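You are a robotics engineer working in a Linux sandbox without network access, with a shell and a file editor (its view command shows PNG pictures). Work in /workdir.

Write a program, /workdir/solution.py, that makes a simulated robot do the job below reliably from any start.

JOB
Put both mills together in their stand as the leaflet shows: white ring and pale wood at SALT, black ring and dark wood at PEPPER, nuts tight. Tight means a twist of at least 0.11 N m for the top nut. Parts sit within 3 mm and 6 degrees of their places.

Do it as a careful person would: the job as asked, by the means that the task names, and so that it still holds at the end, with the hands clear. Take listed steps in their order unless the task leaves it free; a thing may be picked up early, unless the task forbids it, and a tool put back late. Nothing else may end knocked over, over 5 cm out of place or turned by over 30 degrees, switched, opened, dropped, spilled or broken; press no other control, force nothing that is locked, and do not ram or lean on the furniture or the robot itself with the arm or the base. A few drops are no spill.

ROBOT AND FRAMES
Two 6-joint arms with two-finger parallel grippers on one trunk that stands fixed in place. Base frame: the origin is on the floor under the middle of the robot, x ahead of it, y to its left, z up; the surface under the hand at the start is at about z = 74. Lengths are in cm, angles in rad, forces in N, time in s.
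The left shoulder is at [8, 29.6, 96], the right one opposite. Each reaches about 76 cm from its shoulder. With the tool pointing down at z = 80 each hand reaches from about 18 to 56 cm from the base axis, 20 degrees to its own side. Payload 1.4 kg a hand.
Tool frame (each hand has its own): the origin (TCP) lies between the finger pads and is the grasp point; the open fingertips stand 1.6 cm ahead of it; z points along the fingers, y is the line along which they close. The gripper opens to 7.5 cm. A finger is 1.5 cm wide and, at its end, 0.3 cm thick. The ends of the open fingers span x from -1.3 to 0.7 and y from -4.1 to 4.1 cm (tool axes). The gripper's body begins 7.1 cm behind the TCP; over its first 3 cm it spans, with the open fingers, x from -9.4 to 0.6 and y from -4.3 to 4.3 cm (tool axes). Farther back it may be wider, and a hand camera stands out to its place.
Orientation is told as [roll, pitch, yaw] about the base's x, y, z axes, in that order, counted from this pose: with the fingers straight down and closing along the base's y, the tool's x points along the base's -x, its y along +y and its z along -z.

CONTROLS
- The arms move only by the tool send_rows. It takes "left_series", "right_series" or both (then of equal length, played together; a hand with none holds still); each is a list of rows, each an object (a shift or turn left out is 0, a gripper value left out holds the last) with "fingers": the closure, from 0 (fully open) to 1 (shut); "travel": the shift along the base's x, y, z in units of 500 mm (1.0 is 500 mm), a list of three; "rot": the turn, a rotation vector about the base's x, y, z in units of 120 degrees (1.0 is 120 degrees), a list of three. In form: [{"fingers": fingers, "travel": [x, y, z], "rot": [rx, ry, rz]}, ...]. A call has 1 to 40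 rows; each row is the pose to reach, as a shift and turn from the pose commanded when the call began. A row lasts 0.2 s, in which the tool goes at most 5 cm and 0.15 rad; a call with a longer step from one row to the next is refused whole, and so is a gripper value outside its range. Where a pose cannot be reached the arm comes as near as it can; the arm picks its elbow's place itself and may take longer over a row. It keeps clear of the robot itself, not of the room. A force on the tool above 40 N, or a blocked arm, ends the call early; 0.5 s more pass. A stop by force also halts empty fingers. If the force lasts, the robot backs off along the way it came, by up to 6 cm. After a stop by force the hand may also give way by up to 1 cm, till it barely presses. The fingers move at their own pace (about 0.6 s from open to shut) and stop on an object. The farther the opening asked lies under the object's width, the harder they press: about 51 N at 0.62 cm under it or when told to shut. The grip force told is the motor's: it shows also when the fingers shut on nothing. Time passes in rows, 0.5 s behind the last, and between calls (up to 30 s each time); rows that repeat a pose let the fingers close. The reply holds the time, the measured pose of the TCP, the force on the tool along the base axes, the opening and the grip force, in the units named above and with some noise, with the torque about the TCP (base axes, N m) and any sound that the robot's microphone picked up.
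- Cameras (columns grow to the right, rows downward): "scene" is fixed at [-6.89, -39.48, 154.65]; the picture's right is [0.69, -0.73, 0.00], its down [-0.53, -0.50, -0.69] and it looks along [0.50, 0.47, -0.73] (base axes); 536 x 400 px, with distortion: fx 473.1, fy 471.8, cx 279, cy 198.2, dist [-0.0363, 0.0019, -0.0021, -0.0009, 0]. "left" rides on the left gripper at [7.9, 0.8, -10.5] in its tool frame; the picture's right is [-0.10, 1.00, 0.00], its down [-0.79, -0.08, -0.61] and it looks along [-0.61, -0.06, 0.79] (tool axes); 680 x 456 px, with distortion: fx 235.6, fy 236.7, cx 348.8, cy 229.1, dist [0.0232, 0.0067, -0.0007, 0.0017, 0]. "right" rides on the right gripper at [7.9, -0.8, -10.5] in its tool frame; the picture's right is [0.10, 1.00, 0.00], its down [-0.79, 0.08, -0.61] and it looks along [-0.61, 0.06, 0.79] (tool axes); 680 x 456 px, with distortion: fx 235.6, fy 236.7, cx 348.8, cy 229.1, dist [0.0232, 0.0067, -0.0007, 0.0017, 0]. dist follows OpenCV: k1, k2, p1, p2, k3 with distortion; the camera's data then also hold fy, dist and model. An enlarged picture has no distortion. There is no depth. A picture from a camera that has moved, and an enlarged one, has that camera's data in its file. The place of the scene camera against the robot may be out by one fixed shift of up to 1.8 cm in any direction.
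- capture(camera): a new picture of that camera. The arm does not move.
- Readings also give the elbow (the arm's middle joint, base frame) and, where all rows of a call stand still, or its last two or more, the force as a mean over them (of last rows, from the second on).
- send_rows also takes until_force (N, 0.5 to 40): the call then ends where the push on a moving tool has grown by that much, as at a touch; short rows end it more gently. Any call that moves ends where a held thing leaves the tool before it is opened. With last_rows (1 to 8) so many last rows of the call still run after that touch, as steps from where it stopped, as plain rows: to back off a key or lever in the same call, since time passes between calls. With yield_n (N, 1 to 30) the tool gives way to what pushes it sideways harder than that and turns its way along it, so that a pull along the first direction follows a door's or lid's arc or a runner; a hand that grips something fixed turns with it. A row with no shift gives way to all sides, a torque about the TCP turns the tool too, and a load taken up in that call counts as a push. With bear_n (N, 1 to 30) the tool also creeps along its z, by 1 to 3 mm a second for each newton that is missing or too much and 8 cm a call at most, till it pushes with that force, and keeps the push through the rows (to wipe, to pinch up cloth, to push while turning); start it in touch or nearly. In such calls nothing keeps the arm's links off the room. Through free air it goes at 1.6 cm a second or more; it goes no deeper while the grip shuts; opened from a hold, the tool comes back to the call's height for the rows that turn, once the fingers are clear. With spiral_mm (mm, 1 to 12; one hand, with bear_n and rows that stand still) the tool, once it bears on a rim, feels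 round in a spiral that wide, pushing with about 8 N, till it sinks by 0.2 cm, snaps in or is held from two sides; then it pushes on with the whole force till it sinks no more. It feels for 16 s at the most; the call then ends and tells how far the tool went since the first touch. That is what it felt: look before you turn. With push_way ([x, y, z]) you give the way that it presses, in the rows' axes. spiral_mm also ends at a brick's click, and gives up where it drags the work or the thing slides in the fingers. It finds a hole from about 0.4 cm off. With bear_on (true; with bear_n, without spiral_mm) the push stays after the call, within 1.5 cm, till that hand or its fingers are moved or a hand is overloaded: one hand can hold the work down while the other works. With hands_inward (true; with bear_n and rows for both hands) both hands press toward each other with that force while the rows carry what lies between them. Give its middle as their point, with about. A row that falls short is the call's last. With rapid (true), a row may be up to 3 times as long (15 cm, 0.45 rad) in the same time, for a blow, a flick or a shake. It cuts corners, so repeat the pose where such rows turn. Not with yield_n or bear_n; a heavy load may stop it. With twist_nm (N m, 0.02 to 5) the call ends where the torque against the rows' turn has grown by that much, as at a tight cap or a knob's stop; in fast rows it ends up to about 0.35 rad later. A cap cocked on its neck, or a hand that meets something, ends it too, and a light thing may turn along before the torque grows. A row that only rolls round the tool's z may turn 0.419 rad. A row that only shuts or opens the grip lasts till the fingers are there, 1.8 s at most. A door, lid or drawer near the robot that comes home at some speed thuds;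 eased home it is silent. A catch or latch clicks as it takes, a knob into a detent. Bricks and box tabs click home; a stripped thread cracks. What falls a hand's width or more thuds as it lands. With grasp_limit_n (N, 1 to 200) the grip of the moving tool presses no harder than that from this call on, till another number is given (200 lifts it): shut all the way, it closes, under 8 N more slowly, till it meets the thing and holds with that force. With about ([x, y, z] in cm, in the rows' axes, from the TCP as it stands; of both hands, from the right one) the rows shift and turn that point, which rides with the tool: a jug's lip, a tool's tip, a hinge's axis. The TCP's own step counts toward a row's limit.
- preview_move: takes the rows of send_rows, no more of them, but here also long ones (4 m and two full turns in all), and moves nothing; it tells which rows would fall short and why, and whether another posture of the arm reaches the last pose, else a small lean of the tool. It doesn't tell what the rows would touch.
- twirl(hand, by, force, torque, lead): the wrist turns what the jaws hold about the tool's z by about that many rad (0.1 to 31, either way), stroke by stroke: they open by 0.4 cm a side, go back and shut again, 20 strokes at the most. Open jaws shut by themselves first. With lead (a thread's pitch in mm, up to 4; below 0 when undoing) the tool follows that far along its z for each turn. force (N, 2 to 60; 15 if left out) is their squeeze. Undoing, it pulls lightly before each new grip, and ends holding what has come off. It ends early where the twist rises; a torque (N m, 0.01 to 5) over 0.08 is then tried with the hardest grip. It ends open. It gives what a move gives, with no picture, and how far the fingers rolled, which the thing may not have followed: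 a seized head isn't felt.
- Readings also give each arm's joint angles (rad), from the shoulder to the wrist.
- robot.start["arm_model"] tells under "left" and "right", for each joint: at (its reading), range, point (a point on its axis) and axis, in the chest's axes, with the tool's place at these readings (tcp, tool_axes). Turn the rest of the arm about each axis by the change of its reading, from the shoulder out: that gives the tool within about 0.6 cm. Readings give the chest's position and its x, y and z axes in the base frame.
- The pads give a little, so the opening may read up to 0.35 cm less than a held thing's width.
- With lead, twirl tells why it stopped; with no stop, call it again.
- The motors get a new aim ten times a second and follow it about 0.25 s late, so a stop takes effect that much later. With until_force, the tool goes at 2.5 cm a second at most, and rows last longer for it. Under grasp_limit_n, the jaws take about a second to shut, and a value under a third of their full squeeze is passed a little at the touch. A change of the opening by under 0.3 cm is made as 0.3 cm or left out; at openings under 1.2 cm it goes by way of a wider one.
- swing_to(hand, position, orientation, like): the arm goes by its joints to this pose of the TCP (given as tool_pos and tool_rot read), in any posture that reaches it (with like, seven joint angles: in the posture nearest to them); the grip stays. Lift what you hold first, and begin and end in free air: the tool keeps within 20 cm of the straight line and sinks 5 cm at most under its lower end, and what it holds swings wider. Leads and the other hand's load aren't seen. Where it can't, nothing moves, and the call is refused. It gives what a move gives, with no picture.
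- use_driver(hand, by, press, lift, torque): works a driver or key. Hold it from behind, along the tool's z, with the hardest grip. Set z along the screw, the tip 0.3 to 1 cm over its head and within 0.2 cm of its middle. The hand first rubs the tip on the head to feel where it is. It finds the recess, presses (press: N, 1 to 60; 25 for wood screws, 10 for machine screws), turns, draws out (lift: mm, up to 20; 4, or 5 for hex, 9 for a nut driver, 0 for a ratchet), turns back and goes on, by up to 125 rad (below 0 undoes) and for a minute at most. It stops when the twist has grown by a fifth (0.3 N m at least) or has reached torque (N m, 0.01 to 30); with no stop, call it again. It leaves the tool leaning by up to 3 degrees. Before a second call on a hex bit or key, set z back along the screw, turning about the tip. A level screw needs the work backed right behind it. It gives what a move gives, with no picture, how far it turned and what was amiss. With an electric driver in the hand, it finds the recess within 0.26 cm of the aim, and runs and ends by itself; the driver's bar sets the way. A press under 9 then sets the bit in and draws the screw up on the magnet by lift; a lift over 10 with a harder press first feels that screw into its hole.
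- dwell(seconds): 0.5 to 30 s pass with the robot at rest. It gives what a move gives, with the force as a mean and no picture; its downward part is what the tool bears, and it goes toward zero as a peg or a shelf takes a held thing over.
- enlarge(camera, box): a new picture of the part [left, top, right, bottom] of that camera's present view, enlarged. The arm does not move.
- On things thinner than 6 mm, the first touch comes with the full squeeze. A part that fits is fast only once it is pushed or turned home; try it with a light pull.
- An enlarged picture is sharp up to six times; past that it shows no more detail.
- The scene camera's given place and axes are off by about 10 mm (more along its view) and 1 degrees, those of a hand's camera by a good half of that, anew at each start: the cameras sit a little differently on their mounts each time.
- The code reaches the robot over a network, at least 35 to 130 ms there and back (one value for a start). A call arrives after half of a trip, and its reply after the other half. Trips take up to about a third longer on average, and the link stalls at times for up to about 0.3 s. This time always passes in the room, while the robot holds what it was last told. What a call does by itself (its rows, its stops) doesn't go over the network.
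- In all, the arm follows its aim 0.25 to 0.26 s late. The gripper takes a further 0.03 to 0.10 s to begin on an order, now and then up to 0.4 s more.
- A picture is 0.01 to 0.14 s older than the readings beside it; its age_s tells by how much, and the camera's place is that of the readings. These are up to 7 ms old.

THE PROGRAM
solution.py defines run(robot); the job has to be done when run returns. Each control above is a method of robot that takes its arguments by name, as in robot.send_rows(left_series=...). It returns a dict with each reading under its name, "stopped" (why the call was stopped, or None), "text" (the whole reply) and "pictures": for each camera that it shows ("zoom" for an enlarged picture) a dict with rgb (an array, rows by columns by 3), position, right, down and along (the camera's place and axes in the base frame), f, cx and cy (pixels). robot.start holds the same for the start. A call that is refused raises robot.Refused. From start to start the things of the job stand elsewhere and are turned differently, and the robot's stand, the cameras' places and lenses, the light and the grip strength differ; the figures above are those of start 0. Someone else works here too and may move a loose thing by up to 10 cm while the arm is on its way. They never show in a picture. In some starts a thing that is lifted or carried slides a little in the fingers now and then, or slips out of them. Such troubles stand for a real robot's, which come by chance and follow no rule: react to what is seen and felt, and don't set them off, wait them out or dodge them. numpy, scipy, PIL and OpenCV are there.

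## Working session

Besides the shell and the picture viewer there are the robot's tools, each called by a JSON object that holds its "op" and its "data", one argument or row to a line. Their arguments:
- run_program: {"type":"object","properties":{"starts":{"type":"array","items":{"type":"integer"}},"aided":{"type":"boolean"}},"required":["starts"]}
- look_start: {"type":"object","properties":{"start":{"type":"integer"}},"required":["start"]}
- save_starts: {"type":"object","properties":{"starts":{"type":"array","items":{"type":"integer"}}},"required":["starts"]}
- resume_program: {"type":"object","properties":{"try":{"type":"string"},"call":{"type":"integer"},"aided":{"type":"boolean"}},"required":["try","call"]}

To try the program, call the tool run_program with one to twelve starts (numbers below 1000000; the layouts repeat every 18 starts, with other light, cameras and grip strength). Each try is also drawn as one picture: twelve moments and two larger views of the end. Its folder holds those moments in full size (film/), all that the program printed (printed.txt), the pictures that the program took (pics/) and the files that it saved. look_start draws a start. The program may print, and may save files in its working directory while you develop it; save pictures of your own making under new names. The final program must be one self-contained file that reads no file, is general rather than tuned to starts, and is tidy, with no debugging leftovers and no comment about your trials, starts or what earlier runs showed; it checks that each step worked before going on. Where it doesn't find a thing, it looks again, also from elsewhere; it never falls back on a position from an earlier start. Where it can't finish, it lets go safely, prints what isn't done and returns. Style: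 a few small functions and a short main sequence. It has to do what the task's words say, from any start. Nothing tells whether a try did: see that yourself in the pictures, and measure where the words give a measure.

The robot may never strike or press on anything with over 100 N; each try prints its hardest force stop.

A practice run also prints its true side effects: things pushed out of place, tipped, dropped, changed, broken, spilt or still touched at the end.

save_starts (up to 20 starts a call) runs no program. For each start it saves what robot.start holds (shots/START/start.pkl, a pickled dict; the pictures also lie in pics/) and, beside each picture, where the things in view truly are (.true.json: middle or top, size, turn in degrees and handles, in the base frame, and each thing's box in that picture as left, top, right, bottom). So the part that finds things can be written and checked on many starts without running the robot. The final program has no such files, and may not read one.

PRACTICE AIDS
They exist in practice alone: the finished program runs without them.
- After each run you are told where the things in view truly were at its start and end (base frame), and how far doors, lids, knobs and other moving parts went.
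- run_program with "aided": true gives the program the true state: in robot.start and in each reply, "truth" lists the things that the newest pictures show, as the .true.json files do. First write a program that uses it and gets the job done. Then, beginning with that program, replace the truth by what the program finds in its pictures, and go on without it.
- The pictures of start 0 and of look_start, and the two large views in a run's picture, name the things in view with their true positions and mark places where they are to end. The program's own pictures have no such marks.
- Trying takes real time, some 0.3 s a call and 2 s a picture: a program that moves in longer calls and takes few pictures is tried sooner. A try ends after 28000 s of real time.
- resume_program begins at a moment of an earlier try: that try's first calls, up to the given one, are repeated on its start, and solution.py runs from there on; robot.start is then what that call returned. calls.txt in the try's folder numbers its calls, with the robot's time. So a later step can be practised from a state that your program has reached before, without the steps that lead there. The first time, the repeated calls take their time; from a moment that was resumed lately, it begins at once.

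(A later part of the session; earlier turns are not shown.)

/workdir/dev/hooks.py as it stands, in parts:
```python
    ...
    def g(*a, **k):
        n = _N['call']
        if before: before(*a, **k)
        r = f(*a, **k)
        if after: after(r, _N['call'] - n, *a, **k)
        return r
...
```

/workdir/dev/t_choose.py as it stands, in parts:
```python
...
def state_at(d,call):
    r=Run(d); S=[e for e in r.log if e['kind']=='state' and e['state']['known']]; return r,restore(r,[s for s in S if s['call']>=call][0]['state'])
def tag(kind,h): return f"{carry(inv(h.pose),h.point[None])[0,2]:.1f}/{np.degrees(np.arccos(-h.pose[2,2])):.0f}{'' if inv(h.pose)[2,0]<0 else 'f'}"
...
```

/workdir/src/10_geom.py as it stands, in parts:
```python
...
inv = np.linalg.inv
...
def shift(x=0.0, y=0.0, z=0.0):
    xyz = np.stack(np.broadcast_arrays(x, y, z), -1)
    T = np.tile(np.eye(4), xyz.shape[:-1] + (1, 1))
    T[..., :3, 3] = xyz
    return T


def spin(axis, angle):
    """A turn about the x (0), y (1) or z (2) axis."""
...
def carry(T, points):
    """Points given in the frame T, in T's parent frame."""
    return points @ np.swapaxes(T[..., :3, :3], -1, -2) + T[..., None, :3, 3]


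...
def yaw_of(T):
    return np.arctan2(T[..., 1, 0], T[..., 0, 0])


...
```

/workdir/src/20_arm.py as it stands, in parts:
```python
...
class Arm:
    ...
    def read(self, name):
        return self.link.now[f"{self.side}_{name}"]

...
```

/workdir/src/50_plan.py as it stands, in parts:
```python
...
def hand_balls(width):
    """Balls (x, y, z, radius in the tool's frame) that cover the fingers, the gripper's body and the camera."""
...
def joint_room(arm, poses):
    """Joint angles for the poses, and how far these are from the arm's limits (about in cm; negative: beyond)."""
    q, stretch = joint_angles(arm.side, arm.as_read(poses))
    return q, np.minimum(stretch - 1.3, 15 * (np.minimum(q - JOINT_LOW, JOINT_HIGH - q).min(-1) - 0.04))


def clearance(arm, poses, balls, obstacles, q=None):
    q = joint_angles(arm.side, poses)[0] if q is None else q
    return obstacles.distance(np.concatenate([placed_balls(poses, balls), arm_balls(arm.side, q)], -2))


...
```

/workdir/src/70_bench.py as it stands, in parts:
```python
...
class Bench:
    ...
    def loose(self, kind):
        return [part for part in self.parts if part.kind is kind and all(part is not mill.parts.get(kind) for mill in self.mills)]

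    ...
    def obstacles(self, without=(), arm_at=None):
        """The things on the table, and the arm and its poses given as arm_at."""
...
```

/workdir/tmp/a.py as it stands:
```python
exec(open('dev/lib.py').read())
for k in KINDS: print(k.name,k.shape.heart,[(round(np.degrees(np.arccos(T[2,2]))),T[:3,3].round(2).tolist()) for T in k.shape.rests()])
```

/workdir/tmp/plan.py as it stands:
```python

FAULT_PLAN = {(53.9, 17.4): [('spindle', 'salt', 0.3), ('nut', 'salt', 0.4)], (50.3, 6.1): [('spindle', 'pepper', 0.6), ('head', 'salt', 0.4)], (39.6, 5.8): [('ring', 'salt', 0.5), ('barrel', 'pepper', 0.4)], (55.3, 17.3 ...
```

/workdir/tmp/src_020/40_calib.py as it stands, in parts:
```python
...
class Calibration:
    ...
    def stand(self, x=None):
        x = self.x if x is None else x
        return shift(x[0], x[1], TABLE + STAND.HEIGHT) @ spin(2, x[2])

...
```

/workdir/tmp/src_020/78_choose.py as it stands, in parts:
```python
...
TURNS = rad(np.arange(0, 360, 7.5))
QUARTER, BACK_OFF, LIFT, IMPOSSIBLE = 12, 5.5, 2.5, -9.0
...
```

```bash
cd /workdir && cat dev/hooks.py dev/faults.py dev/plan.py dev/t_choose.py dev/t_lost.py dev/t_survey2.py
```

```text
# ======================= dev hooks
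import pickle, time, traceback, io
np.set_printoptions(precision=2, suppress=True, linewidth=220)
LOG = []; _T0 = time.time(); _N = {'pic': 0, 'call': 0}; _LINK = []; _B = []
_TXT = open('log.txt', 'w')
def dbg(*a):
    t = _LINK[0].now['clock'] if _LINK else 0
    print(f"[{_N['call']:4d} p{_N['pic']:3d} {t:6.1f}]", *a, file=_TXT, flush=True)
def save_log(): pickle.dump(LOG, open('log.pkl', 'wb'))
_call = Link.call
def call(self, control, **a):
    if not _LINK: _LINK.append(self)
    r = _call(self, control, **a); _N['call'] += 1
    if control in ('enlarge', 'capture'): _N['pic'] += 1
    LOG.append(dict(kind='call', n=_N['call'], control=control, side=[k for k in a if 'series' in k], opts={k: v for k, v in a.items() if 'series' not in k},
                    now={k: v for k, v in r.items() if k not in ('pictures', 'arm_model')}))
    if r['stopped']: dbg('STOPPED', control, r['stopped'])
    for line in r['text'].split('\n'):
        if any(w in line.lower() for w in ('sound', 'thud', 'crack', 'click', 'short', 'heard')): dbg('TEXT', line[:200])
    return r
Link.call = call
def shape_name(s):
    if isinstance(s, Fingers): return ('Fingers', 2 * s.half)
    if s is SPINDLE.foot: return 'FOOT'
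    for k, v in globals().items():
        if v is s and k.isupper(): return k
_view = View.__init__
def view_init(self, picture, pose, arm):
    _view(self, picture, pose, arm); self.index = _N['pic'] - 1
    LOG.append(dict(kind='view', index=self.index, pose=pose, truth=_LINK[0].now.get('truth'), side=arm.side, reading=arm.reading, slack=arm.slack,
                    tool=arm.pose, width=arm.width, table_tint=arm.table_tint, fingers=[(shape_name(h), p) for h, p in self.fingers]))
View.__init__ = view_init
_fit = Fit.__init__
def fit_init(self, view, shape, T, cov, hiders=()):
    _fit(self, view, shape, T, cov, hiders)
    LOG.append(dict(kind='fit', index=view.index, cam=view.pose, shape=shape_name(shape), T=T, cov=cov, hiders=[(shape_name(h), p) for h, p in hiders],
                    pose=self.pose, post=self.cov, quality=self.quality, visible=self.visible))
Fit.__init__ = fit_init
def truth(word): return [t for t in (_LINK[0].now.get('truth') or []) if word in t['name']]
_G = [np.zeros(3)]
def tr_of(word, near):
    c = truth(word)
    return min(c, key=lambda t: norm(np.array(t['centre']) + _G[0] - near)) if c else None
def tshow(part, tag, arm=None):
    P = arm.part_pose if arm else part.pose; mid = carry(P, part.kind.shape.middle[None])[0]; t = tr_of(part.kind.name, mid)
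    s = f"  {tag:7s} {part.kind.name} foot {P[:3, 3]} ax {np.degrees(P[:2, 2]).round(1)}"
    if t: s += f" | err {mid - _G[0] - t['centre']} z {t['foot_top_z'][0]} tilt {t['tilt']} yaw {t['yaw']}"
    if part.kind is SPINDLES: s += f" myyaw {np.degrees(yaw_of(P)):.1f}"
    if arm: s += f" | w {arm.width} F {np.round(arm.read('ft_force')).astype(int)}"
    dbg(s)
def traced(name, after=None, before=None):
    f = globals()[name]
    def g(*a, **k):
        n = _N['call']
        if before: before(*a, **k)
        r = f(*a, **k)
        if after: after(r, _N['call'] - n, *a, **k)
        return r
    globals()[name] = g
_settle = Arm.settle
def settle(self, goal, point, within, tries=10):
    n = _N['call']; r = _settle(self, goal, point, within, tries); off = displacement(self.pose @ shift(*point), goal @ shift(*point))
    LOG.append(dict(kind='settle', ok=r, n=_N['call'] - n, within=within, off=off))
    if not r: dbg('   settle failed; off mm', off[:3] * 10, 'deg', np.degrees(off[3:]))
    return r
Arm.settle = settle
_measure = measure; _QUIET = [0]
def measure(views, guesses, hiders):
    before, cams = [g.pose for g in guesses], [v.pose for v in views]; _measure(views, guesses, hiders)
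    if not _QUIET[0]:
        dbg('    m', [v.index for v in views], *[f"{shape_name(g.shape)} q{np.round(g.qualities, 2)} d{displacement(b @ shift(*g.shape.middle), g.pose @ shift(*g.shape.middle))[:3].round(2)}" for g, b in zip(guesses, before)])
_best = Bench.best_guess
def best_guess(self, views, *rounds):
    seen = []
    def watchd(r, k):
        for g in r: seen.append((k, g, g.pose)); yield g
    _QUIET[0] += 1
    try: best = _best(self, views, *[watchd(r, k) for k, r in enumerate(rounds)])
    finally: _QUIET[0] -= 1
    k = next(k for k, g, _ in seen if g is best); p0 = seen[0][2]; d = displacement(p0 @ shift(*best.shape.middle), best.pose @ shift(*best.shape.middle))
    dbg('    b', [v.index for v in views], shape_name(best.shape), 'round', k, 'q', np.round(best.qualities, 2), 'd', d[:3].round(2), 'turn %.0f' % np.degrees(np.arccos(min(1, p0[:3, 2] @ best.pose[:3, 2]))),
        'all', [round(float(max(min(g.qualities) for j, g, _ in seen if j == r)), 2) for r in sorted({j for j, _, _ in seen})])
    return best
Bench.best_guess = best_guess
def after_cal(r, n, bench):
    st = [t for e in LOG if e['kind'] == 'view' for t in e['truth'] or [] if 'stand' in t['name']]
    dbg('CAL stand', bench.stand[:3, 3], np.degrees(yaw_of(bench.stand)).round(1), 'salt', bench.mills[0].socket, 'truth', st and (st[-1]['centre'], st[-1]['yaw']))
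    if st: _G[0] = np.r_[bench.stand[:2, 3] - st[-1]['centre'][:2], 0]
traced('calibrate', after_cal)
_observe = Calibration.observe
def observe(self, arm):
    b = arm.pose; ok = _observe(self, arm); f = max([e for e in LOG if e['kind'] == 'fit'][-2:], key=lambda e: e['quality']); d = displacement(b, arm.pose)
    dbg('  cal', arm.side, ok, 'votes %.2f' % self.votes, 'q %.2f vis %.2f' % (f['quality'], f['visible']), 'shift', d[:3], np.degrees(d[3:])); return ok
Calibration.observe = observe
traced('measure_mount', lambda r, n, arm: dbg('mount', arm.side, arm.mount[:3, 3] - arm.given_mount[:3, 3], np.round([e['quality'] for e in LOG if e['kind'] == 'fit'][-3:], 2), 'tint', arm.table_tint))
traced('gather', lambda *a: _QUIET.__setitem__(0, 0), lambda *a: _QUIET.__setitem__(0, 1))
traced('survey', lambda r, n, b: dbg('SURVEY', [(p.kind.name[:2] + {None: '', True: 'P', False: 'D'}[None if p.pale is None else bool(p.pale)], *p.foot[:2].round(1).tolist(), *([] if p.stands else ['tilt', int(np.degrees(np.arccos(p.pose[2, 2])))])) for p in b.parts], 'missing', [k.name for k in b.missing()], 'leaflet', b.leaflet is not NO_LEAFLET))
traced('pick_up', lambda r, n, b, m: r or dbg('  replan'), lambda b, m: dbg('PICK', m.part.kind.name, m.arm.side, m.part.foot, 'angle', np.degrees(np.arccos(-m.hold.pose[2, 2])).round(), 'score %.1f' % m.score, 'to', None if m.place is None else m.place if m.place.ndim == 1 else m.place[:3, 3]))
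traced('put_in', lambda r, n, b, arm, mill: dbg('  put_in', r), lambda b, arm, mill: dbg('PUT', arm.held.kind.name, mill.name, b.socket(mill)))
traced('locate', lambda r, n, b, part, view, play: (play < 0.15 or not r) and tshow(part, f'locate {r}'))
traced('check_grip', lambda r, n, bench, arm, *w: tshow(arm.held, 'grip', arm))
traced('find_square', lambda r, n, arm: (dbg('   square', [(round(float(np.degrees(wrap(yaw_of(e['pose']), np.pi / 2)))), round(float(e['quality']), 2)) for e in sorted([e for e in LOG if e['kind'] == 'fit'][-9:], key=lambda e: -e['quality'])[:5]]), tshow(arm.held, 'square', arm)))
traced('find_gate', lambda r, n, b, hands, mill, gate: dbg('   gate', r, 'from socket', (r - b.socket(mill))[:2]))
traced('enter', lambda r, n, b, hands, *a: tshow(hands[0].held, 'in', hands[0]))
traced('lower', lambda r, n, arm, place: dbg('   lower', n, 'above %.2f' % r, 'off', (arm.part_pose - place)[:2, 3]))
traced('watch', lambda r, n, b, arm, *a: dbg('   watch', r, arm.side, arm.pose[:3, 3]))
traced('sits', lambda r, n, b, mill, part, v: tshow(part, f'sits {r}'))
traced('stroke', lambda r, n, arm, start, turns: dbg('   stroke', r, len(turns), 'Tz', arm.read('ft_torque')[2], 'w', arm.width, 'F', np.round(arm.read('ft_force')).astype(int), 'left', np.degrees(wrap(yaw_of(arm.part_pose) - yaw_of(start) + turns[-1])).round(), [(t['foot_top_z'][0], t['yaw'], t['tilt']) for t in [tr_of('nut', start[:3, 3])] if t]))
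traced('gap_under_nut', lambda r, n, *a: dbg('   gap %.2f' % r))
traced('screw_on', None, lambda b, mill: dbg('SCREW', mill.name))
traced('set_down', lambda r, n, *a: dbg('  set down'))
traced('take_off', None, lambda b, mill: dbg('TAKE_OFF', mill.name))
traced('fetch', None, lambda b, nut: dbg('FETCH', nut.foot))
traced('take_stock', lambda r, n, b, mill: dbg('STOCK', mill.name, mill.begun, '->', len(mill.parts)))
traced('is_stuck', lambda r, n, b, mill, part, v: (_QUIET.__setitem__(0, 0), tshow(part, f'stuck {r}')), lambda *a: _QUIET.__setitem__(0, 1))
def state_of(b):
    idx = lambda p: next((i for i, q in enumerate(b.parts) if q is p), None)
    return dict(arms=[dict(errors=a.errors, slack=a.slack, ahead=a.ahead, mount=a.mount, given_mount=a.given_mount, table_tint=a.table_tint) for a in b.arms],
                parts=[(KINDS.index(p.kind), p.pale, p.pose) for p in b.parts], stand=b.stand, leaflet=b.leaflet, known=b.known,
                table=None if b.table is None else (b.table[::4, ::4] * 100).astype(np.int8), G=_G[0],
                mills=[dict(socket=m.socket, tight=m.tight, begun=m.begun, parts=[idx(p) for p in m.parts.values()]) for m in b.mills],
                held=[a.held and (idx(a.held), a.held.kind.holds.index(a.hold), a.in_hand) for a in b.arms])
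_next = next_step; MAX_TROUBLE = [4]
def next_step(b):
    LOG.append(dict(kind='state', call=_N['call'], state=state_of(b))); save_log()
    try: return _next(b)
    except Trouble as t:
        dbg('TROUBLE', t, '@', [f.name for f in traceback.extract_tb(t.__traceback__) if f.name not in ('g', 'next_step')]); MAX_TROUBLE[0] -= 1
        if MAX_TROUBLE[0] < 0: return True
        raise
_run = run
def run(robot):
    try: _run(robot)
    except Exception: dbg(traceback.format_exc()); print(traceback.format_exc()[-400:])
    finally: save_log(); dbg('END real', round(time.time() - _T0))

# ======================= dev: lets parts fall on purpose to practise the recovery
import json, os
PLAN = FAULT_PLAN
MAX_TROUBLE[0] = 8
_F = dict(todo=None, armed=None, rng=None)
_put = put_in
def put_in(bench, arm, mill):
    if _F['todo'] is None:
        key = min(PLAN, key=lambda k: norm(np.array(k) - (bench.stand[:2, 3] - _G[0][:2])))
        _F['todo'] = list(PLAN[key]); dbg('FAULTS', _F['todo'])
    for f in _F['todo']:
        if f[0] == arm.held.kind.name and f[1] == mill.name: _F['armed'] = (arm, f[2]); _F['todo'].remove(f); break
    try: return _put(bench, arm, mill)
    finally: _F['armed'] = None
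_drive = Arm.drive
def drive(self, path, touching=False, **o):
    if _F['armed'] and _F['armed'][0] is self and len(path) > 4:
        share = _F['armed'][1]; _F['armed'] = None
        _drive(self, path[:max(1, int(share * len(path)))])
        dbg('TEXT DROP', self.held.kind.name, 'from', self.part_pose[:3, 3]); self.open_to(FULL_OPENING); self.link.call('dwell', seconds=1.0); self.grip(20)
        raise Trouble('dropped on purpose')
    return _drive(self, path, touching, **o)
Arm.drive = drive
"""python3 dev/plan.py 'N:kind/mill/share,...' ... -> tmp/plan.py"""
import sys,json
P={}
for a in sys.argv[1:]:
    n,f=a.split(':'); st=[t for t in json.load(open(f'/workdir/shots/{int(n)%18}/pics/000_scene.true.json'))['things'] if 'stand' in t['name']][0]
    P[tuple(st['centre'][:2])]=[(k,m,float(s)) for k,m,s in (x.split('/') for x in f.split(',') if x)]
open('/workdir/tmp/plan.py','w').write(f'\nFAULT_PLAN = {P}\n')
exec(open('/workdir/dev/t_survey2.py').read().split("if __name__")[0])
def state_at(d,call):
    r=Run(d); S=[e for e in r.log if e['kind']=='state' and e['state']['known']]; return r,restore(r,[s for s in S if s['call']>=call][0]['state'])
def tag(kind,h): return f"{carry(inv(h.pose),h.point[None])[0,2]:.1f}/{np.degrees(np.arccos(-h.pose[2,2])):.0f}{'' if inv(h.pose)[2,0]<0 else 'f'}"
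def brief(kind,T): return [{tag(kind,h):(int((t>0).sum()),round(float(t.max()),1)) for h,t in zip(kind.holds,A) if t.max()>0} for A in T]
if __name__=='__main__':
  for a in sys.argv[1:]:
    d,call,kind,m=a.split(':'); r,b=state_at(d.replace('/','_start'),int(call)); kind=[k for k in KINDS if k.name==kind][0]; mill=b.mills[int(m)]
    for part in b.loose(kind):
        if part.pale not in (None,mill.pale): continue
        t0=time.time(); mv=choose(b,part,mill)
        print(a,'foot',part.foot,'axis',part.pose[:3,2],'->',mv and (mv.arm.side,tag(kind,mv.hold),round(mv.score,1),None if mv.place is None else mv.place[:3,2:].T),f'{time.time()-t0:.0f}s')
        print('  here',brief(kind,[ease_at(b,arm,part,part.pose,grips_of(kind.holds)) for arm in b.arms]))
        print('  into',brief(kind,[ease_in(b,arm,part,mill,grips_of(kind.mill_holds)) for arm in b.arms]))
        P=b.parts; b.parts=[part]; print('  alone',brief(kind,[ease_at(b,arm,part,part.pose,grips_of(kind.holds)) for arm in b.arms])); b.parts=P
exec(open('/workdir/dev/t_survey2.py').read().split("if __name__")[0])
def survey_at(d,call):
    """bench (after the survey) and the survey's views of the survey that ends at or after this call"""
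    r=Run(d); ks=[k for k,e in enumerate(r.log) if e['kind']=='state']
    for a,z in zip(ks,ks[1:]):
        if r.log[z]['call']>=call and r.log[z]['state']['known'] and not r.log[a]['state']['known']:
            return r,restore(r,r.log[z]['state']),[r.view(e['index']) for e in r.log[a:z] if e['kind']=='view'][:24],r.log[z]['state']['G']
if __name__=='__main__':
  ims=[]
  for a in sys.argv[1:]:
    d,call,xy=a.split(':'); r,b,V,G=survey_at(d.replace('/','_start'),int(call)); p=np.r_[[float(x) for x in xy.split(',')],75.5]
    b.parts=[q for q in b.parts if norm((q.middle-p)[:2])>3 and q.stands]
    for v in best_views(V,p,3):
        u=v.project(p[None])[0].astype(int); im=v.rgb.astype(np.uint8)[:,:,::-1].copy()
        cs,_=cv2.findContours(v.covered().astype(np.uint8),cv2.RETR_LIST,cv2.CHAIN_APPROX_NONE); im2=cv2.resize(im,None,fx=2,fy=2,interpolation=cv2.INTER_CUBIC)
        cv2.drawContours(im2,[c*2 for c in cs],-1,(255,255,0),1)
        for m,ar in patches(b,v): cv2.circle(im2,tuple((m*2).astype(int)),4,(0,0,255),-1)
        im2=np.pad(im2,((300,300),(300,300),(0,0))); ims.append(label(im2[2*u[1]+150:2*u[1]+450,2*u[0]+70:2*u[0]+530].copy(),f'{d} p{v.index}'))
  sheet(ims,'/workdir/tmp/a.png',3)
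"""replay of the first survey of full runs: python3 dev/t_survey2.py 017_start0 ..."""
exec(open('/workdir/dev/lib.py').read())
def restore(r,st):
    n=int(r.d.split('start')[-1]); b=Bench(FakeRobot(n%18))
    for a,d in zip(b.arms,st['arms']): a.__dict__.update(d)
    b.stand,b.leaflet,b.known=st['stand'],st['leaflet'],st['known']
    b.parts=[Part(KINDS[k],p,T) for k,p,T in st['parts']]
    b.table=None if st['table'] is None else cv2.resize(st['table'].astype(np.float32)/100,CELLS.shape[1::-1])
    for m,d in zip(b.mills,st['mills']): m.socket,m.tight,m.parts=d['socket'],d['tight'],{b.parts[i].kind:b.parts[i] for i in d['parts']}
    return b
def first_survey(r):
    ks=[k for k,e in enumerate(r.log) if e['kind']=='state']
    for a,z in zip(ks,ks[1:]):
        if r.log[a]['state']['stand'] is not None and r.log[z]['state']['known']:
            return restore(r,r.log[a]['state']),[r.view(e['index']) for e in r.log[a:z] if e['kind']=='view'],r.log[a]['state']['G']
if __name__=='__main__':
  for d in sys.argv[1:]:
    t0=time.time(); r=Run(d); s=int(d.split('start')[-1])%18; got=first_survey(r)
    if not got: print(d,'none'); continue
    b,V,G=got; G=np.r_[b.stand[:2,3]-true_stand(s)[:2,3],0]
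    b.table=bare_map(V,TABLE+.2); b.leaflet=leaflet_in(b.table)
    n=[0]; _id=identify
    def identify(*a): n[0]+=1; return _id(*a)
    for f in (False,True): gather(b,V,f)
    identify=_id; out=[]
    for p in b.parts:
        t=min([t for t in things(s) if p.kind.name in t['name']],key=lambda t:norm(p.middle-t['centre'])); e=p.middle-G-t['centre']
        out.append(f"{p.kind.name[0]}{'' if p.pale is None else 'P' if p.pale else 'D'} {norm(e[:2]):.1f}/{e[2]:.1f}")
    print(d,len(b.parts),'missing',[k.name for k in b.missing()],'tries',n[0],f'{time.time()-t0:.0f}s\n   ',' '.join(sorted(out)))
```

```bash
cd /workdir && cat dev/lib.py dev/fake.py dev/report.py dev/show.py dev/sub.py; ls runs; df -h . | tail -1
```

```text
import glob,json,pickle,sys,os,time
for f in sorted(glob.glob('/workdir/src/*.py')): exec(compile(open(f).read(),f,'exec'))
np.set_printoptions(precision=2, suppress=True, linewidth=220)
class _A: table_tint=None; width=0; pose=shift(0,0,-100)
NOARM=_A(); NOARM.other=NOARM
def load_pic(f):
    c=json.load(open(f[:-4]+'.json')); c['rgb']=cv2.imread(f)[:,:,::-1]; return c
def load_view(f,pose=None):
    c=load_pic(f); return View(c,camera_pose(c) if pose is None else pose,NOARM)
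def draw(view,items,z=1):
    im=cv2.resize(view.rgb.astype(np.uint8)[:,:,::-1].copy(),None,fx=z,fy=z,interpolation=cv2.INTER_CUBIC)
    for shape,T,col,*h in items:
        tr=Trace(view,shape,T,h[0] if h else ())
        for u,v in tr.pixels: cv2.circle(im,(int(((u+.5)*z-.5)*16),int(((v+.5)*z-.5)*16)),14,col,-1,cv2.LINE_AA,4)
    return im
def label(im,t):
    for k,l in enumerate(t.split('\n')):
        cv2.putText(im,l,(4,16+18*k),0,0.55,(0,0,0),3,cv2.LINE_AA); cv2.putText(im,l,(4,16+18*k),0,0.55,(0,255,255),1,cv2.LINE_AA)
    return im
def sheet(ims,out,cols=3,scale=1.0):
    ims=[cv2.resize(i,None,fx=scale,fy=scale,interpolation=cv2.INTER_AREA) if scale!=1 else i for i in ims]
    h=max(i.shape[0] for i in ims); w=max(i.shape[1] for i in ims); rows=-(-len(ims)//cols)
    S=np.zeros((rows*h,cols*w,3),np.uint8)
    for k,i in enumerate(ims): S[k//cols*h:k//cols*h+i.shape[0],k%cols*w:k%cols*w+i.shape[1]]=i
    cv2.imwrite(out,S)
from scipy.spatial import cKDTree
def measured_edges(view,shape,T,width=2.0,hiders=()):
    tr=Trace(view,shape,T,hiders); where,st=tr.peaks(view,int(3*width+2))
    w=st*np.exp(-0.5*(where/width)**2); j=w.argmax(1); i=np.arange(len(j)); k=w[i,j]>0.25
    return (tr.pixels+where[i,j][:,None]*tr.normals)[k],tr.normals[k]
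def edge_res(view,shape,T,px,nn):
    eye=carry(inv(T),view.eye[None])[0]; sc=view.f/norm(eye-shape.middle)
    P,Tg,_=shape.edges(eye,1.5/sc); W=carry(T,P); u=view.project(W); a=unit(view.project(W+1e-3*Tg@T[:3,:3].T)-u); n=a[:,::-1]*[1,-1]
    f=lambda u,n:np.c_[u,4*(n[:,0]**2-n[:,1]**2),8*n[:,0]*n[:,1]]
    j=cKDTree(f(u,n)).query(f(px,nn))[1]; sg=np.sign((n[j]*nn).sum(1))
    return ((px-u[j])*n[j]).sum(1)*sg,sc
def fit_shape(make,x0,sd,obs,rounds=4,widths=(3,2,1.5,1.2)):
    """obs: list of [view,T,cov,hiders]; Schur-complement Gauss-Newton"""
    x=np.array(x0,float); x0=x.copy(); sd=np.array(sd,float)*np.ones(len(x)); T0=[o[1].copy() for o in obs]
    for w in widths:
        E=[measured_edges(o[0],make(x),o[1],w,o[3]) for o in obs]
        for it in range(2):
            H=np.diag(1/sd**2); g=-(x-x0)/sd**2; back=[]; allr=[]
            shapes=[make(x+np.eye(len(x))[k]*0.004) for k in range(len(x))]; sh=make(x)
            for o,(px,nn),t0 in zip(obs,E,T0):
                v,T,cov=o[:3]
                if len(px)<10: back.append(None); continue
                r,sc=edge_res(v,sh,T,px,nn); allr.append(r)
                A=np.stack([(edge_res(v,s,T,px,nn)[0]-r)/0.004 for s in shapes],-1); A=np.clip(A,-3*sc,3*sc)
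                B=np.stack([(edge_res(v,sh,T@from_twist(d*5e-4),px,nn)[0]-r)/5e-4 for d in np.eye(6)],-1)
                wt=1/(1+(r/(w/2))**2)/0.7**2
                Hb=(B.T*wt)@B+inv(cov); gb=-(B.T*wt)@r-inv(cov)@to_twist(inv(t0)@T); C=(A.T*wt)@B
                H+=(A.T*wt)@A-C@inv(Hb)@C.T; g+=-(A.T*wt)@r-C@inv(Hb)@gb; back.append((Hb,gb,C))
            dx=np.linalg.solve(H,g); x+=dx
            for o,b in zip(obs,back):
                if b: o[1]=o[1]@from_twist(np.linalg.solve(b[0],b[1]-b[2].T@dx))
        print('w',w,'med',np.median(abs(np.concatenate(allr))).round(3),np.round(x,3).tolist())
    print('sd',np.sqrt(np.diag(inv(H))).round(3).tolist())
    return x
class Run:
    def __init__(s,d):
        s.d=d if d.startswith('/') else '/workdir/runs/'+d; s.log=pickle.load(open(s.d+'/log.pkl','rb'))
        s.files=[f for f in sorted(glob.glob(s.d+'/pics/*.png'),key=lambda f:int(os.path.basename(f).split('_')[0])) if not os.path.basename(f).startswith('000')]
        s.views={e['index']:e for e in s.log if e['kind']=='view'}; s.fits=[e for e in s.log if e['kind']=='fit']
    def view(s,i,pose=None):
        e=s.views[i]; v=load_view(s.files[i],e['pose'] if pose is None else pose)
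        for k in ('side','reading','slack','tool','width','index','truth','table_tint'): setattr(v,k,e.get(k))
        v.fingers=[(get_shape(n),p) for n,p in e['fingers']] if 'fingers' in e else [(Fingers(v.width),v.tool)]
        return v
    def show(s,e,z=1,extra=()):
        v=s.view(e['index'],e['cam']); h=[(get_shape(n),p) for n,p in e['hiders']]; sh=get_shape(e['shape'])
        return label(draw(v,[(sh,e['T'],(255,200,0),h),(sh,e['pose'],(0,0,255),h),*extra],z),f"{s.d[-12:]} p{e['index']} {e['shape']} q{e['quality']:.2f} v{e['visible']:.2f}")
def get_shape(n): return Fingers(n[1]) if isinstance(n,tuple) else SPINDLE.foot if n=='FOOT' else globals()[n]
def survey_views(s):
    r=Run(f'008_start{s}'); cal=[e for e in r.log if e['kind']=='cal'][-1]; out=[]
    for i,e in r.views.items():
        if e.get('tag')=='survey':
            err=cal['x'][3:].reshape(2,-1)[int(e['side']=='right')]
            tool=true_pose(e['side'],e['reading'],err,e['slack']); v=r.view(i,tool@cal['mounts'][e['side']][0]); v.tool=tool; v.raw=e['pose']; v.fingers=[(Fingers(v.width),tool)]; out.append(v)
    for side in SHOULDERS:
        V=[v for v in out if v.side==side]; t=np.median(tints(np.vstack([v.rgb[:300:4,::4] for v in V[:2]+V[6:8]])).reshape(-1,3),0)
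        for v in V: v.table_tint=t
    return out
def things(s): return json.load(open(f'/workdir/shots/{s}/pics/000_scene.true.json'))['things']

class FakeRobot:
    def __init__(s,n): s.start=pickle.load(open(f'/workdir/shots/{n}/start.pkl','rb'))
def true_stand(s):
    t=[t for t in things(s) if 'stand' in t['name']][0]; return upright([*t['centre'][:2],76],rad(t['yaw']))

def true_bench(s):
    b=Bench(FakeRobot(s)); b.stand=true_stand(s); T=things(s)

    for k in KINDS:
        for t in T:
            if k.name in t['name']:
                if t.get('tilt',0)>20: print('   tilted',t)
                b.parts.append(Part(k,None,upright([*t['centre'][:2],TABLE],rad(t['yaw']))))
    b.table=np.ones(CELLS.shape[:2],np.float32)
    M=pickle.load(open('/workdir/tmp/maps.pkl','rb'))
    if s in M: b.table,b.leaflet=M[s]
    else: b.leaflet=block(shift(200,0,TABLE),(20,100,27))
    return b
"""Kinematic stand-in for the robot: checks that a program runs (no physics, blank pictures, all fits succeed)."""
import pickle,json,numpy as np,sys,os
from scipy.spatial.transform import Rotation as Rot
class Fake:
    class Refused(Exception): pass
    def __init__(s,n):
        s.start=pickle.load(open(f'/workdir/shots/{n}/start.pkl','rb')); s.start['truth']=json.load(open(f'/workdir/shots/{n}/pics/000_scene.true.json'))['things']
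        s.r={k:v for k,v in s.start.items() if k!='pictures'}; s.strokes=0; s.r['stopped']=None; s.r['text']=''
    def send_rows(s,left_series=None,right_series=None,**k):
        for h,rows in (('left',left_series),('right',right_series)):
            if not rows: continue
            assert len(rows)<=40
            t=np.array([[0]*3]+[r['travel'] for r in rows])*50; w=Rot.from_rotvec(np.array([[0]*3]+[r['rot'] for r in rows])*np.radians(120))
            assert np.linalg.norm(np.diff(t,axis=0),axis=1).max()<5 and (w[1:]*w[:-1].inv()).magnitude().max()<0.15
            s.r[h+'_tool_pos']=list(s.r[h+'_tool_pos']+t[-1]); s.r[h+'_tool_rot']=list((w[-1]*Rot.from_euler('xyz',s.r[h+'_tool_rot'])).as_euler('xyz'))
            if 'fingers' in rows[-1]: s.r[h+'_width']=(2.07 if abs(s.r[h+'_width']-3.6)<.01 else s.r[h+'_width']-2.4) if 'grasp_limit_n' in k else 7.5*(1-rows[-1]['fingers'])
            s.r['clock']+=0.2*len(rows)+.5
        s.strokes+='twist_nm' in k
        return dict(s.r,pictures={},stopped='the torque grew' if 'twist_nm' in k and s.strokes%4 in (0,3) else None)
    def dwell(s,seconds): return dict(s.r,pictures={})
    def enlarge(s,camera,box):
        p=dict(s.start['pictures'][camera]); z=680/(box[2]-box[0]); p.update(f=p['f']*z,cx=(p['cx']-box[0])*z,cy=(p['cy']-box[1])*z)
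        return dict(s.r,pictures={'zoom':p})
os.makedirs('/workdir/tmp/fake',exist_ok=True); os.chdir('/workdir/tmp/fake'); n=int(sys.argv[1])
g={}; exec(compile(open('/workdir/solution.py').read(),'solution.py','exec'),g); R=Fake(n)
def fit(self,view,shape,T,cov,hiders=()): self.pose,self.cov,self.quality,self.visible=T,cov*.01,.9-(.3*(np.random.rand()>.15) if shape is g['SPINDLE'].foot else 0),1.
g['_fit']=fit; g['lead']=lambda side,q,trend:0*q
st=[t for t in R.start['truth'] if 'stand' in t['name']][0]
def find_stand(b):
    return b.arms[0],g['upright']([*st['centre'][:2],76],np.radians(st['yaw']))
g['find_stand']=find_stand; g['Calibration'].solve=lambda s:None
def gather(b,views,fallen):
    if fallen: return
    M=pickle.load(open('/workdir/tmp/maps.pkl','rb'))
    if n in M: b.table,b.leaflet=M[n]
    else: b.table=b.table*0+1; b.leaflet=g['block'](g['shift'](200,0,74),(20,100,27)) if n!=13 else g['block'](g['upright']([73.7,-50.4,87],np.radians(-38)),(10,21.5,14))
    for k in g['KINDS']:
        for i,t in enumerate([t for t in R.start['truth'] if k.name in t['name']]):
            P=g['upright']([*t['centre'][:2],74],np.radians(t['yaw']))
            if t['tilt']>20: P=g['upright']([*t['centre'][:2],0],np.radians(float(sys.argv[2])))@k.shape.lying()
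            b.parts.append(g['Part'](k,bool(i) if k in g['COLOURED'] else None,P))
g['gather']=gather; gap=g['gap_under_nut']; g['gap_under_nut']=lambda *a:gap(*a)*0; g['leaflet_in']=lambda bare:g['NO_LEAFLET']
g['run'](R); print('clock',R.r['clock'])
"""python3 dev/report.py RUN : short account of each start of a run"""
import sys,glob,re,os
for d in sorted(glob.glob(f'/workdir/runs/{sys.argv[1]}_start*'),key=lambda d:int(d.split('start')[-1])):
    if not os.path.exists(d+'/log.txt'): print(os.path.basename(d),'no log'); continue
    L=open(d+'/log.txt').read().split('\n'); P=open(d+'/printed.txt').read() if os.path.exists(d+'/printed.txt') else ''
    cal=[l for l in L if 'CAL stand' in l]; m=cal and re.search(r'\] ([-\d.]+) salt.*, ([-\d.]+)\)',cal[0]); yaw=f'yaw err {(float(m[1])-float(m[2])+180)%360-180:.1f}' if m else ''
    votes=[l for l in L if 'votes' in l]; end=[l for l in L if 'END' in l]
    n=lambda w:sum(w in l for l in L)
    print('==',os.path.basename(d),yaw,'votes',votes and re.search(r'votes (\S+)',votes[-1])[1],'|',end and end[0],'| picks',n('PICK'),'replans',n('replan'),'gates',n('   gate'),'strokes',n('   stroke'),'settlefail',n('settle failed'),'|',' '.join(l[4:] for l in P.split('\n') if l.startswith('The '))[:150])
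    for l in L:
        if any(w in l for w in ('TROUBLE','Traceback','TEXT','FETCH','put_in False','locate False')) or 'STOPPED' in l and 'torque grew' not in l or 'SURVEY' in l and "missing []" not in l or re.search(r' round 2',l): print('    ',l[:230])
"""python3 dev/show.py [cols scale] RUN:pic ... : pictures with all fits made in them (cyan prior, red result)"""
exec(open('/workdir/dev/lib.py').read())
A=sys.argv[1:]; cols,scale=(int(A.pop(0)),float(A.pop(0))) if ':' not in A[0] else (3,.75); R={}; ims=[]
for a in A:
    d,ps=a.split(':'); d=d if '_' in d else d.replace('/','_start'); r=R.setdefault(d,None) or Run(d); R[d]=r
    for p in map(int,ps.split(',')):
        F=[e for e in r.fits if e['index']==p]; F=list({str(e['shape']):e for e in sorted(F,key=lambda e:e['quality'])}.values())
        v=r.view(p,F[0]['cam'] if F else None); items=[]
        for e in F:
            h=[(get_shape(n),q) for n,q in e['hiders']]; sh=get_shape(e['shape']); M=v.pose@inv(e['cam'])
            items+=[(sh,M@e['T'],(255,200,0),h),(sh,M@e['pose'],(0,0,255),h)]
        ims.append(label(draw(v,items),f"{d} p{p} {v.side}\n"+' '.join(f"{e['shape']} {e['quality']:.2f}" for e in F)))
sheet(ims,'/workdir/tmp/a.png',cols,scale)
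def sub(p,*pairs):
    p=p if '/' in p else '/workdir/src/'+p
    s=open(p).read()
    for a,b in pairs:
        assert s.count(a)==1,(p,a,s.count(a))
        s=s.replace(a,b)
    open(p,'w').write(s)
002_start0
003_start0
004_start0
005_start0
005_start3
005_start5
005_start8
006_start0
007_start0
007_start7
008_start0
008_start1
008_start10
008_start11
008_start2
008_start3
008_start4
008_start5
008_start6
008_start7
008_start8
008_start9
009_start0
009_start2
009_start5
009_start8
010_start0
010_start2
010_start5
010_start8
011_start0
011_start2
011_start5
012_start1
012_start3
013_start1
014_start0
014_start2
014_start5
014_start8
015_start5
017_start0
017_start13
017_start14
017_start2
017_start4
017_start5
017_start8
017_start9
018_start1
018_start10
018_start11
018_start12
018_start15
018_start16
018_start17
018_start22
018_start3
018_start31
018_start6
018_start7
019_start11
020_start1
020_start11
020_start12
020_start13
020_start14
020_start16
020_start17
020_start2
020_start22
020_start4
020_start6
020_start9
021_start36
021_start37
021_start38
021_start39
021_start41
021_start42
021_start43
021_start44
021_start46
021_start50
021_start51
021_start53
/dev/vda        252G  6.5G   75G   8% /
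```

```bash
cd /workdir && grep -h "PICK" runs/020_start*/log.txt runs/018_start*/log.txt runs/021_start*/log.txt | sed -E 's/.*PICK (\w+) .*score ([-0-9.]+) to (None)?.*/\2 \1 \3/' | sort -n | uniq -c | head -40; cat build.sh
```

```text
      1 2.0 ring None
      1 2.7 barrel 
      1 3.1 barrel 
      1 3.1 spindle 
      2 3.4 nut None
      1 3.5 barrel 
      7 3.7 ring None
      1 4.0 nut 
      2 4.1 barrel None
      1 4.2 barrel 
      2 4.2 head 
      1 4.2 head None
      1 4.3 barrel 
      2 4.3 nut None
      1 4.4 barrel None
      1 4.4 head 
      1 4.4 nut 
      1 4.4 nut None
      1 4.5 head 
      3 4.5 nut None
      1 4.5 spindle 
      2 4.6 barrel None
      1 4.6 head 
      1 4.6 head None
      1 4.6 nut None
      2 4.6 ring None
      3 4.7 barrel 
      2 4.7 barrel None
      2 4.8 barrel 
      3 4.8 nut None
      1 4.9 barrel None
      1 4.9 head None
      5 4.9 nut None
      1 5.0 head None
      3 5.0 nut None
      1 5.0 ring None
      2 5.0 spindle None
      1 5.1 barrel None
      4 5.1 head None
      4 5.1 nut None
#!/bin/bash
# ./build.sh            -> final solution ; ./build.sh dev/a.py dev/b.py -> dev build with extras appended
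cd /workdir; cat src/*.py "$@" > solution.py; python3 -m py_compile solution.py && wc -l solution.py
```

```bash
cd /workdir && python3 dev/t_choose.py 021/36:0:spindle:0 2>&1 | cut -c1-300 | head; grep -n "SURVEY\|TROUBLE\|DROP" runs/021_start36/log.txt | cut -c1-330
```

```text
021/36:0:spindle:0 foot [33.65  9.28 74.01] axis [0. 0. 1.] -> ('left', '9.5/40', np.float64(5.6), None) 1s
  here [{'9.5/40': (20, 4.7), '9.5/30': (27, 4.7), '9.5/50': (11, 4.7), '9.5/20': (29, 4.7), '9.5/58': (9, 4.6), '9.5/35': (26, 4.7), '9.5/45': (15, 4.7), '9.5/52': (11, 4.7), '9.5/60': (8, 4.6), '9.5/68': (4, 4.6), '9.5/76': (2, 4.6), '9.5/20f': (22, 4.5), '9.5/35f': (18, 4.4), '9.5/45f': (12, 4.4)
  into [{'9.5/40': (20, 4.7), '9.5/30': (20, 4.7), '9.5/50': (20, 4.7), '9.5/20': (16, 4.7), '9.5/58': (20, 4.7)}, {'9.5/40': (5, 4.3), '9.5/50': (11, 4.7), '9.5/58': (14, 4.7)}]
  alone [{'9.5/40': (20, 4.7), '9.5/30': (27, 4.7), '9.5/50': (11, 4.7), '9.5/20': (29, 4.7), '9.5/58': (9, 4.6), '9.5/35': (26, 4.7), '9.5/45': (15, 4.7), '9.5/52': (11, 4.7), '9.5/60': (8, 4.6), '9.5/68': (5, 4.6), '9.5/76': (4, 4.6), '9.5/20f': (22, 4.5), '9.5/35f': (18, 4.4), '9.5/45f': (12, 4.4
021/36:0:spindle:0 foot [64.93 23.1  74.02] axis [-0. -0.  1.] -> ('left', '9.5/40', np.float64(5.6), None) 0s
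  here [{'9.5/40': (11, 4.7), '9.5/50': (15, 4.7), '9.5/58': (16, 4.7), '9.5/35': (7, 4.4), '9.5/45': (13, 4.7), '9.5/52': (15, 4.7), '9.5/60': (16, 4.7), '9.5/68': (17, 4.6), '9.5/76': (5, 4.1), '9.5/52f': (1, 3.2), '9.5/60f': (1, 3.4), '4.5/52': (15, 4.6), '4.5/60': (5, 4.2), '4.5/35f': (1, 2.9), 
  into [{'9.5/40': (20, 4.7), '9.5/30': (20, 4.7), '9.5/50': (17, 4.7), '9.5/20': (16, 4.7), '9.5/58': (17, 4.7)}, {'9.5/40': (5, 4.3), '9.5/50': (9, 4.7), '9.5/58': (11, 4.7)}]
  alone [{'9.5/40': (11, 4.7), '9.5/50': (15, 4.7), '9.5/58': (16, 4.7), '9.5/35': (7, 4.4), '9.5/45': (13, 4.7), '9.5/52': (15, 4.7), '9.5/60': (16, 4.7), '9.5/68': (17, 4.6), '9.5/76': (5, 4.6), '9.5/52f': (1, 3.2), '9.5/60f': (1, 3.4), '4.5/52': (15, 4.6), '4.5/60': (5, 4.6), '4.5/35f': (1, 2.9),
22:[  91 p 52  139.5] SURVEY [('nu', 51.4, -22.4), ('nu', 54.7, 39.2), ('sp', 33.7, 9.3), ('heP', 49.5, 0.2), ('riP', 31.8, -3.8), ('heD', 36.6, 27.2), ('riD', 42.4, 35.6), ('sp', 64.9, 23.1), ('baD', 68.1, 8.5), ('baP', 43.1, 48.8)] missing [] leaflet True
35:[ 107 p 58  166.3] TEXT DROP spindle from [63.79 22.34 80.98]
36:[ 110 p 58  174.1] TROUBLE dropped on purpose @ ['add_part', 'put_in', 'put_in', 'go', 'try_to_go', 'travel', 'follow', 'drive']
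44:[ 157 p 84  236.2] SURVEY [('nu', 51.2, -22.3), ('sp', 33.7, 9.3), ('heP', 49.5, 0.2), ('riP', 31.7, -3.7), ('heD', 36.6, 27.2), ('nu', 62.4, 23.3), ('riD', 42.4, 35.6), ('baD', 68.2, 8.5), ('baP', 43.1, 48.8)] missing ['spindle'] leaflet True
66:[ 195 p 95  289.9] TROUBLE no spindle for the pepper mill is within reach @ ['add_part']
73:[ 242 p121  360.1] SURVEY [('sp', 53.3, 11.3), ('nu', 51.3, -22.5), ('nu', 54.6, 39.1), ('heP', 49.5, 0.2), ('riP', 31.7, -3.7), ('heD', 36.7, 27.2), ('riD', 42.5, 35.6), ('baD', 68.1, 8.4), ('baP', 43.2, 48.9), ('sp', 62.7, 22.7, 'tilt', 93)] missing [] leaflet True
74:[ 242 p121  360.1] TROUBLE no spindle for the pepper mill is within reach @ ['add_part']
81:[ 287 p147  444.2] SURVEY [('sp', 53.3, 11.3), ('nu', 51.4, -22.5), ('nu', 54.8, 39.1), ('heP', 49.5, 0.2), ('riP', 31.8, -3.8), ('heD', 36.7, 27.2), ('riD', 42.5, 35.6), ('baD', 68.2, 8.5), ('baP', 43.0, 48.9), ('sp', 62.9, 22.5, 'tilt', 93)] missing [] leaflet True
82:[ 287 p147  444.2] TROUBLE no spindle for the pepper mill is within reach @ ['add_part']
89:[ 332 p173  528.1] SURVEY [('sp', 53.3, 11.3), ('nu', 51.3, -22.5), ('nu', 54.7, 39.1), ('heP', 49.6, 0.2), ('riP', 31.7, -3.7), ('heD', 36.7, 27.2), ('riD', 42.5, 35.5), ('baD', 68.1, 8.5), ('baP', 43.2, 48.8), ('sp', 62.8, 22.5, 'tilt', 89)] missing [] leaflet True
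90:[ 332 p173  528.1] TROUBLE no spindle for the pepper mill is within reach @ ['add_part']
97:[ 377 p199  608.7] SURVEY [('sp', 53.3, 11.3), ('nu', 51.3, -22.5), ('nu', 54.8, 39.1), ('heP', 49.5, 0.2), ('riP', 31.7, -3.7), ('heD', 36.7, 27.2), ('riD', 42.5, 35.5), ('baD', 68.1, 8.5), ('baP', 43.1, 48.9), ('sp', 62.9, 22.5, 'tilt', 88)] missing [] leaflet True
98:[ 377 p199  608.7] TROUBLE no spindle for the pepper mill is within reach @ ['add_part']
105:[ 422 p225  690.5] SURVEY [('sp', 53.3, 11.3), ('nu', 51.3, -22.5), ('nu', 54.7, 39.1), ('heP', 49.5, 0.2), ('heD', 36.7, 27.2), ('riP', 31.7, -3.8), ('riD', 42.5, 35.6), ('baD', 68.1, 8.4), ('baP', 43.1, 48.8), ('sp', 62.8, 22.6, 'tilt', 90)] missing [] leaflet True
106:[ 422 p225  690.5] TROUBLE no spindle for the pepper mill is within reach @ ['add_part']
113:[ 467 p251  771.1] SURVEY [('sp', 53.3, 11.3), ('nu', 51.3, -22.5), ('nu', 54.7, 39.1), ('heP', 49.5, 0.2), ('heD', 36.7, 27.2), ('riP', 31.7, -3.8), ('riD', 42.5, 35.6), ('baD', 68.1, 8.5), ('baP', 43.2, 48.9), ('sp', 62.9, 22.6, 'tilt', 89)] missing [] leaflet True
114:[ 467 p251  771.1] TROUBLE no spindle for the pepper mill is within reach @ ['add_part']
121:[ 512 p277  854.1] SURVEY [('sp', 53.3, 11.3), ('nu', 51.4, -22.5), ('nu', 54.7, 39.2), ('heP', 49.6, 0.2), ('riP', 31.7, -3.8), ('heD', 36.7, 27.2), ('riD', 42.5, 35.5), ('baD', 68.1, 8.4), ('baP', 43.0, 48.9), ('sp', 62.9, 22.7, 'tilt', 88)] missing [] leaflet True
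122:[ 512 p277  854.1] TROUBLE no spindle for the pepper mill is within reach @ ['add_part']
```

```bash
cd /workdir && cat > tmp/t36.py <<'E'
exec(open('/workdir/dev/t_choose.py').read().split("if __name__=='__main__':\n  for a in sys.argv[1:]:\n    d,call,kind")[0])
r,b=state_at('021_start36',242); part=b.loose(SPINDLES)[0]; kind=SPINDLES
print(part.pose, b.stand[:3,3], np.degrees(yaw_of(b.stand)))
print('rod in stand frame', carry(inv(b.stand)@part.pose, np.array([[0,0,z] for z in (0,4.5,7,9.5,11,15)])))
arm=b.arms[0]; ob=b.obstacles([part])
for h in kind.holds:
    poses=(shift(z=np.array([LIFT,0]))@part.pose)@spin(2,TURNS)[:,None]@inv(h.pose)
    ok=(poses[:,0,2,2]<0)&(abs(poses[:,0,2,1])<.2)
    if not ok.any(): continue
    P=poses[ok]; P=np.concatenate([P,P[:,-1:]@shift(z=-BACK_OFF*np.array([.5,1]))],1)
    q,room=joint_room(arm,P); g=clearance(arm,P,hand_balls(kind.opening),ob,q)
    k=np.argmax(np.minimum(room.min(1),g.min(1)))
    if room[k].min()>-1: print(tag(kind,h),'room',room[k].round(1),'gap',g[k].round(2),'q',q[k,1].round(2))
E
python3 tmp/t36.py
```

```text
[[ 0.06 -0.51 -0.86 62.7 ]
 [-0.03 -0.86  0.51 22.67]
 [-1.   -0.01 -0.07 75.69]
 [ 0.    0.    0.    1.  ]] [53.39 17.11 76.  ] 95.01522842317476
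rod in stand frame [[ 4.72 -9.77 -0.31]
 [ 7.35 -6.13 -0.62]
 [ 8.82 -4.11 -0.79]
 [10.28 -2.09 -0.96]
 [11.15 -0.88 -1.07]
 [13.49  2.36 -1.34]]
9.5/20f room [5.4 4.4 3.9 3.6] gap [-3.3  -5.8  -5.04 -4.28] q [ 0.17  0.97  2.17 -1.2  -0.7  -0.3 ]
9.5/35f room [12.1 10.9 10.8 10.2] gap [-1.27 -3.33 -1.09  0.31] q [ 0.08  0.81  2.13 -0.77 -0.48 -0.5 ]
9.5/45f room [15.2 15.2 14.6 13.5] gap [ 0.11 -1.12 -0.58  1.22] q [ 0.08  0.78  1.96 -0.35 -0.48 -0.49]
9.5/52f room [12.7 12.8 14.  14. ] gap [-0.08 -0.87 -0.18  1.84] q [ 0.1   0.82  1.76 -0.01 -0.53 -0.49]
9.5/60f room [ 9.9 10.1 10.9 11.6] gap [ 0.02 -0.94  0.03  2.29] q [ 0.07  0.86  1.6   0.23 -0.45 -0.53]
9.5/68f room [10.2 10.4 11.4 12.2] gap [-0.15 -0.98 -0.2   2.24] q [-0.04  0.84  1.61  0.23 -0.13 -0.54]
9.5/76f room [7.1 7.4 8.  8.5] gap [-0.12 -1.07 -0.03  2.56] q [-0.06  0.93  1.42  0.46 -0.06 -0.52]
9.5/90f room [1.7 1.9 2.  1.9] gap [-0.02 -0.94  0.2   2.91] q [-0.1   1.16  0.95  0.92  0.06 -0.48]
4.5/20f room [7.  6.1 5.5 5. ] gap [-2.59 -5.09 -4.33 -3.57] q [ 0.09  0.99  2.02 -1.09 -0.63 -0.26]
4.5/35f room [14.6 13.9 13.9 13.7] gap [ 1.03 -1.25 -1.28 -0.01] q [ 0.05  0.86  1.9  -0.57 -0.52 -0.39]
4.5/45f room [11.3 11.4 12.9 13.5] gap [ 1.22 -0.59  0.22  1.91] q [ 0.06  0.88  1.67 -0.14 -0.55 -0.4 ]
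4.5/52f room [ 8.8  9.  10.2 11.3] gap [ 1.21 -0.51  0.35  2.37] q [ 0.04  0.91  1.53  0.1  -0.5  -0.44]
4.5/60f room [5.8 6.1 7.  7.7] gap [ 1.21 -0.41  0.58  2.85] q [ 0.02  0.98  1.32  0.37 -0.43 -0.48]
4.5/68f room [2.7 3.  3.6 4. ] gap [ 1.23 -0.36  0.79  3.25] q [-0.01  1.09  1.06  0.65 -0.36 -0.5 ]
4.5/76f room [-0.4 -0.1  0.1  0.3] gap [ 1.26 -0.43  0.97  3.56] q [-0.03  1.27  0.67  0.98 -0.3  -0.51]
7.0/20f room [6.1 5.2 4.6 4.3] gap [-2.71 -5.21 -4.45 -3.69] q [ 0.14  0.96  2.12 -1.15 -0.67 -0.28]
7.0/35f room [12.6 12.6 12.2 11.7] gap [-0.51 -1.64 -1.6   0.12] q [ 0.13  0.84  1.95 -0.53 -0.65 -0.35]
7.0/45f room [14.9 14.9 15.2 14.7] gap [ 0.96 -0.85  0.27  2.07] q [ 0.06  0.79  1.87 -0.29 -0.46 -0.47]
7.0/52f room [12.5 12.7 14.1 15.3] gap [ 0.97 -0.89  0.51  2.56] q [ 0.03  0.81  1.75 -0.06 -0.4  -0.49]
7.0/60f room [ 9.6  9.8 10.9 11.8] gap [ 0.99 -0.97  0.77  3.05] q [ 0.    0.85  1.58  0.19 -0.32 -0.51]
7.0/68f room [4.9 5.2 5.7 6.1] gap [ 0.85 -1.04  0.8   3.25] q [ 0.02  0.99  1.25  0.56 -0.37 -0.52]
7.0/76f room [4.9 5.2 5.8 6.2] gap [ 0.86 -0.96  0.95  3.54] q [-0.09  0.99  1.25  0.57 -0.05 -0.5 ]
7.0/90f room [-0.8 -0.6 -0.5 -0.7] gap [ 0.96 -0.82  1.17  3.89] q [-0.12  1.32  0.58  1.13  0.06 -0.46]
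11.0/20f room [4.9 3.9 3.5 3.3] gap [-2.96 -5.46 -4.7  -3.94] q [ 0.21  0.94  2.25 -1.24 -0.74 -0.32]
11.0/35f room [12.6 12.1 11.5 10.3] gap [-0.57 -1.55 -0.13  1.27] q [ 0.15  0.76  2.16 -0.69 -0.6  -0.46]
11.0/45f room [13.3 13.3 12.9 12.6] gap [ 0.96 -0.84  0.25  2.04] q [ 0.15  0.75  1.96 -0.24 -0.61 -0.48]
11.0/52f room [14.1 14.3 14.  13.8] gap [ 0.98 -0.88  0.51  2.54] q [ 0.13  0.76  1.84 -0.02 -0.54 -0.52]
11.0/60f room [11.2 11.4 12.2 12.8] gap [ 1.01 -0.96  0.77  3.04] q [ 0.1   0.8   1.68  0.22 -0.46 -0.55]
11.0/68f room [11.6 11.9 12.8 13.6] gap [ 0.63 -0.94  0.58  3.03] q [-0.02  0.78  1.7   0.2  -0.14 -0.55]
11.0/76f room [8.5 8.8 9.4 9.8] gap [ 0.68 -0.84  0.77  3.36] q [-0.05  0.86  1.51  0.44 -0.06 -0.54]
11.0/90f room [2.9 3.2 3.2 3. ] gap [ 0.78 -0.7   1.    3.71] q [-0.09  1.08  1.08  0.87  0.06 -0.49]
```

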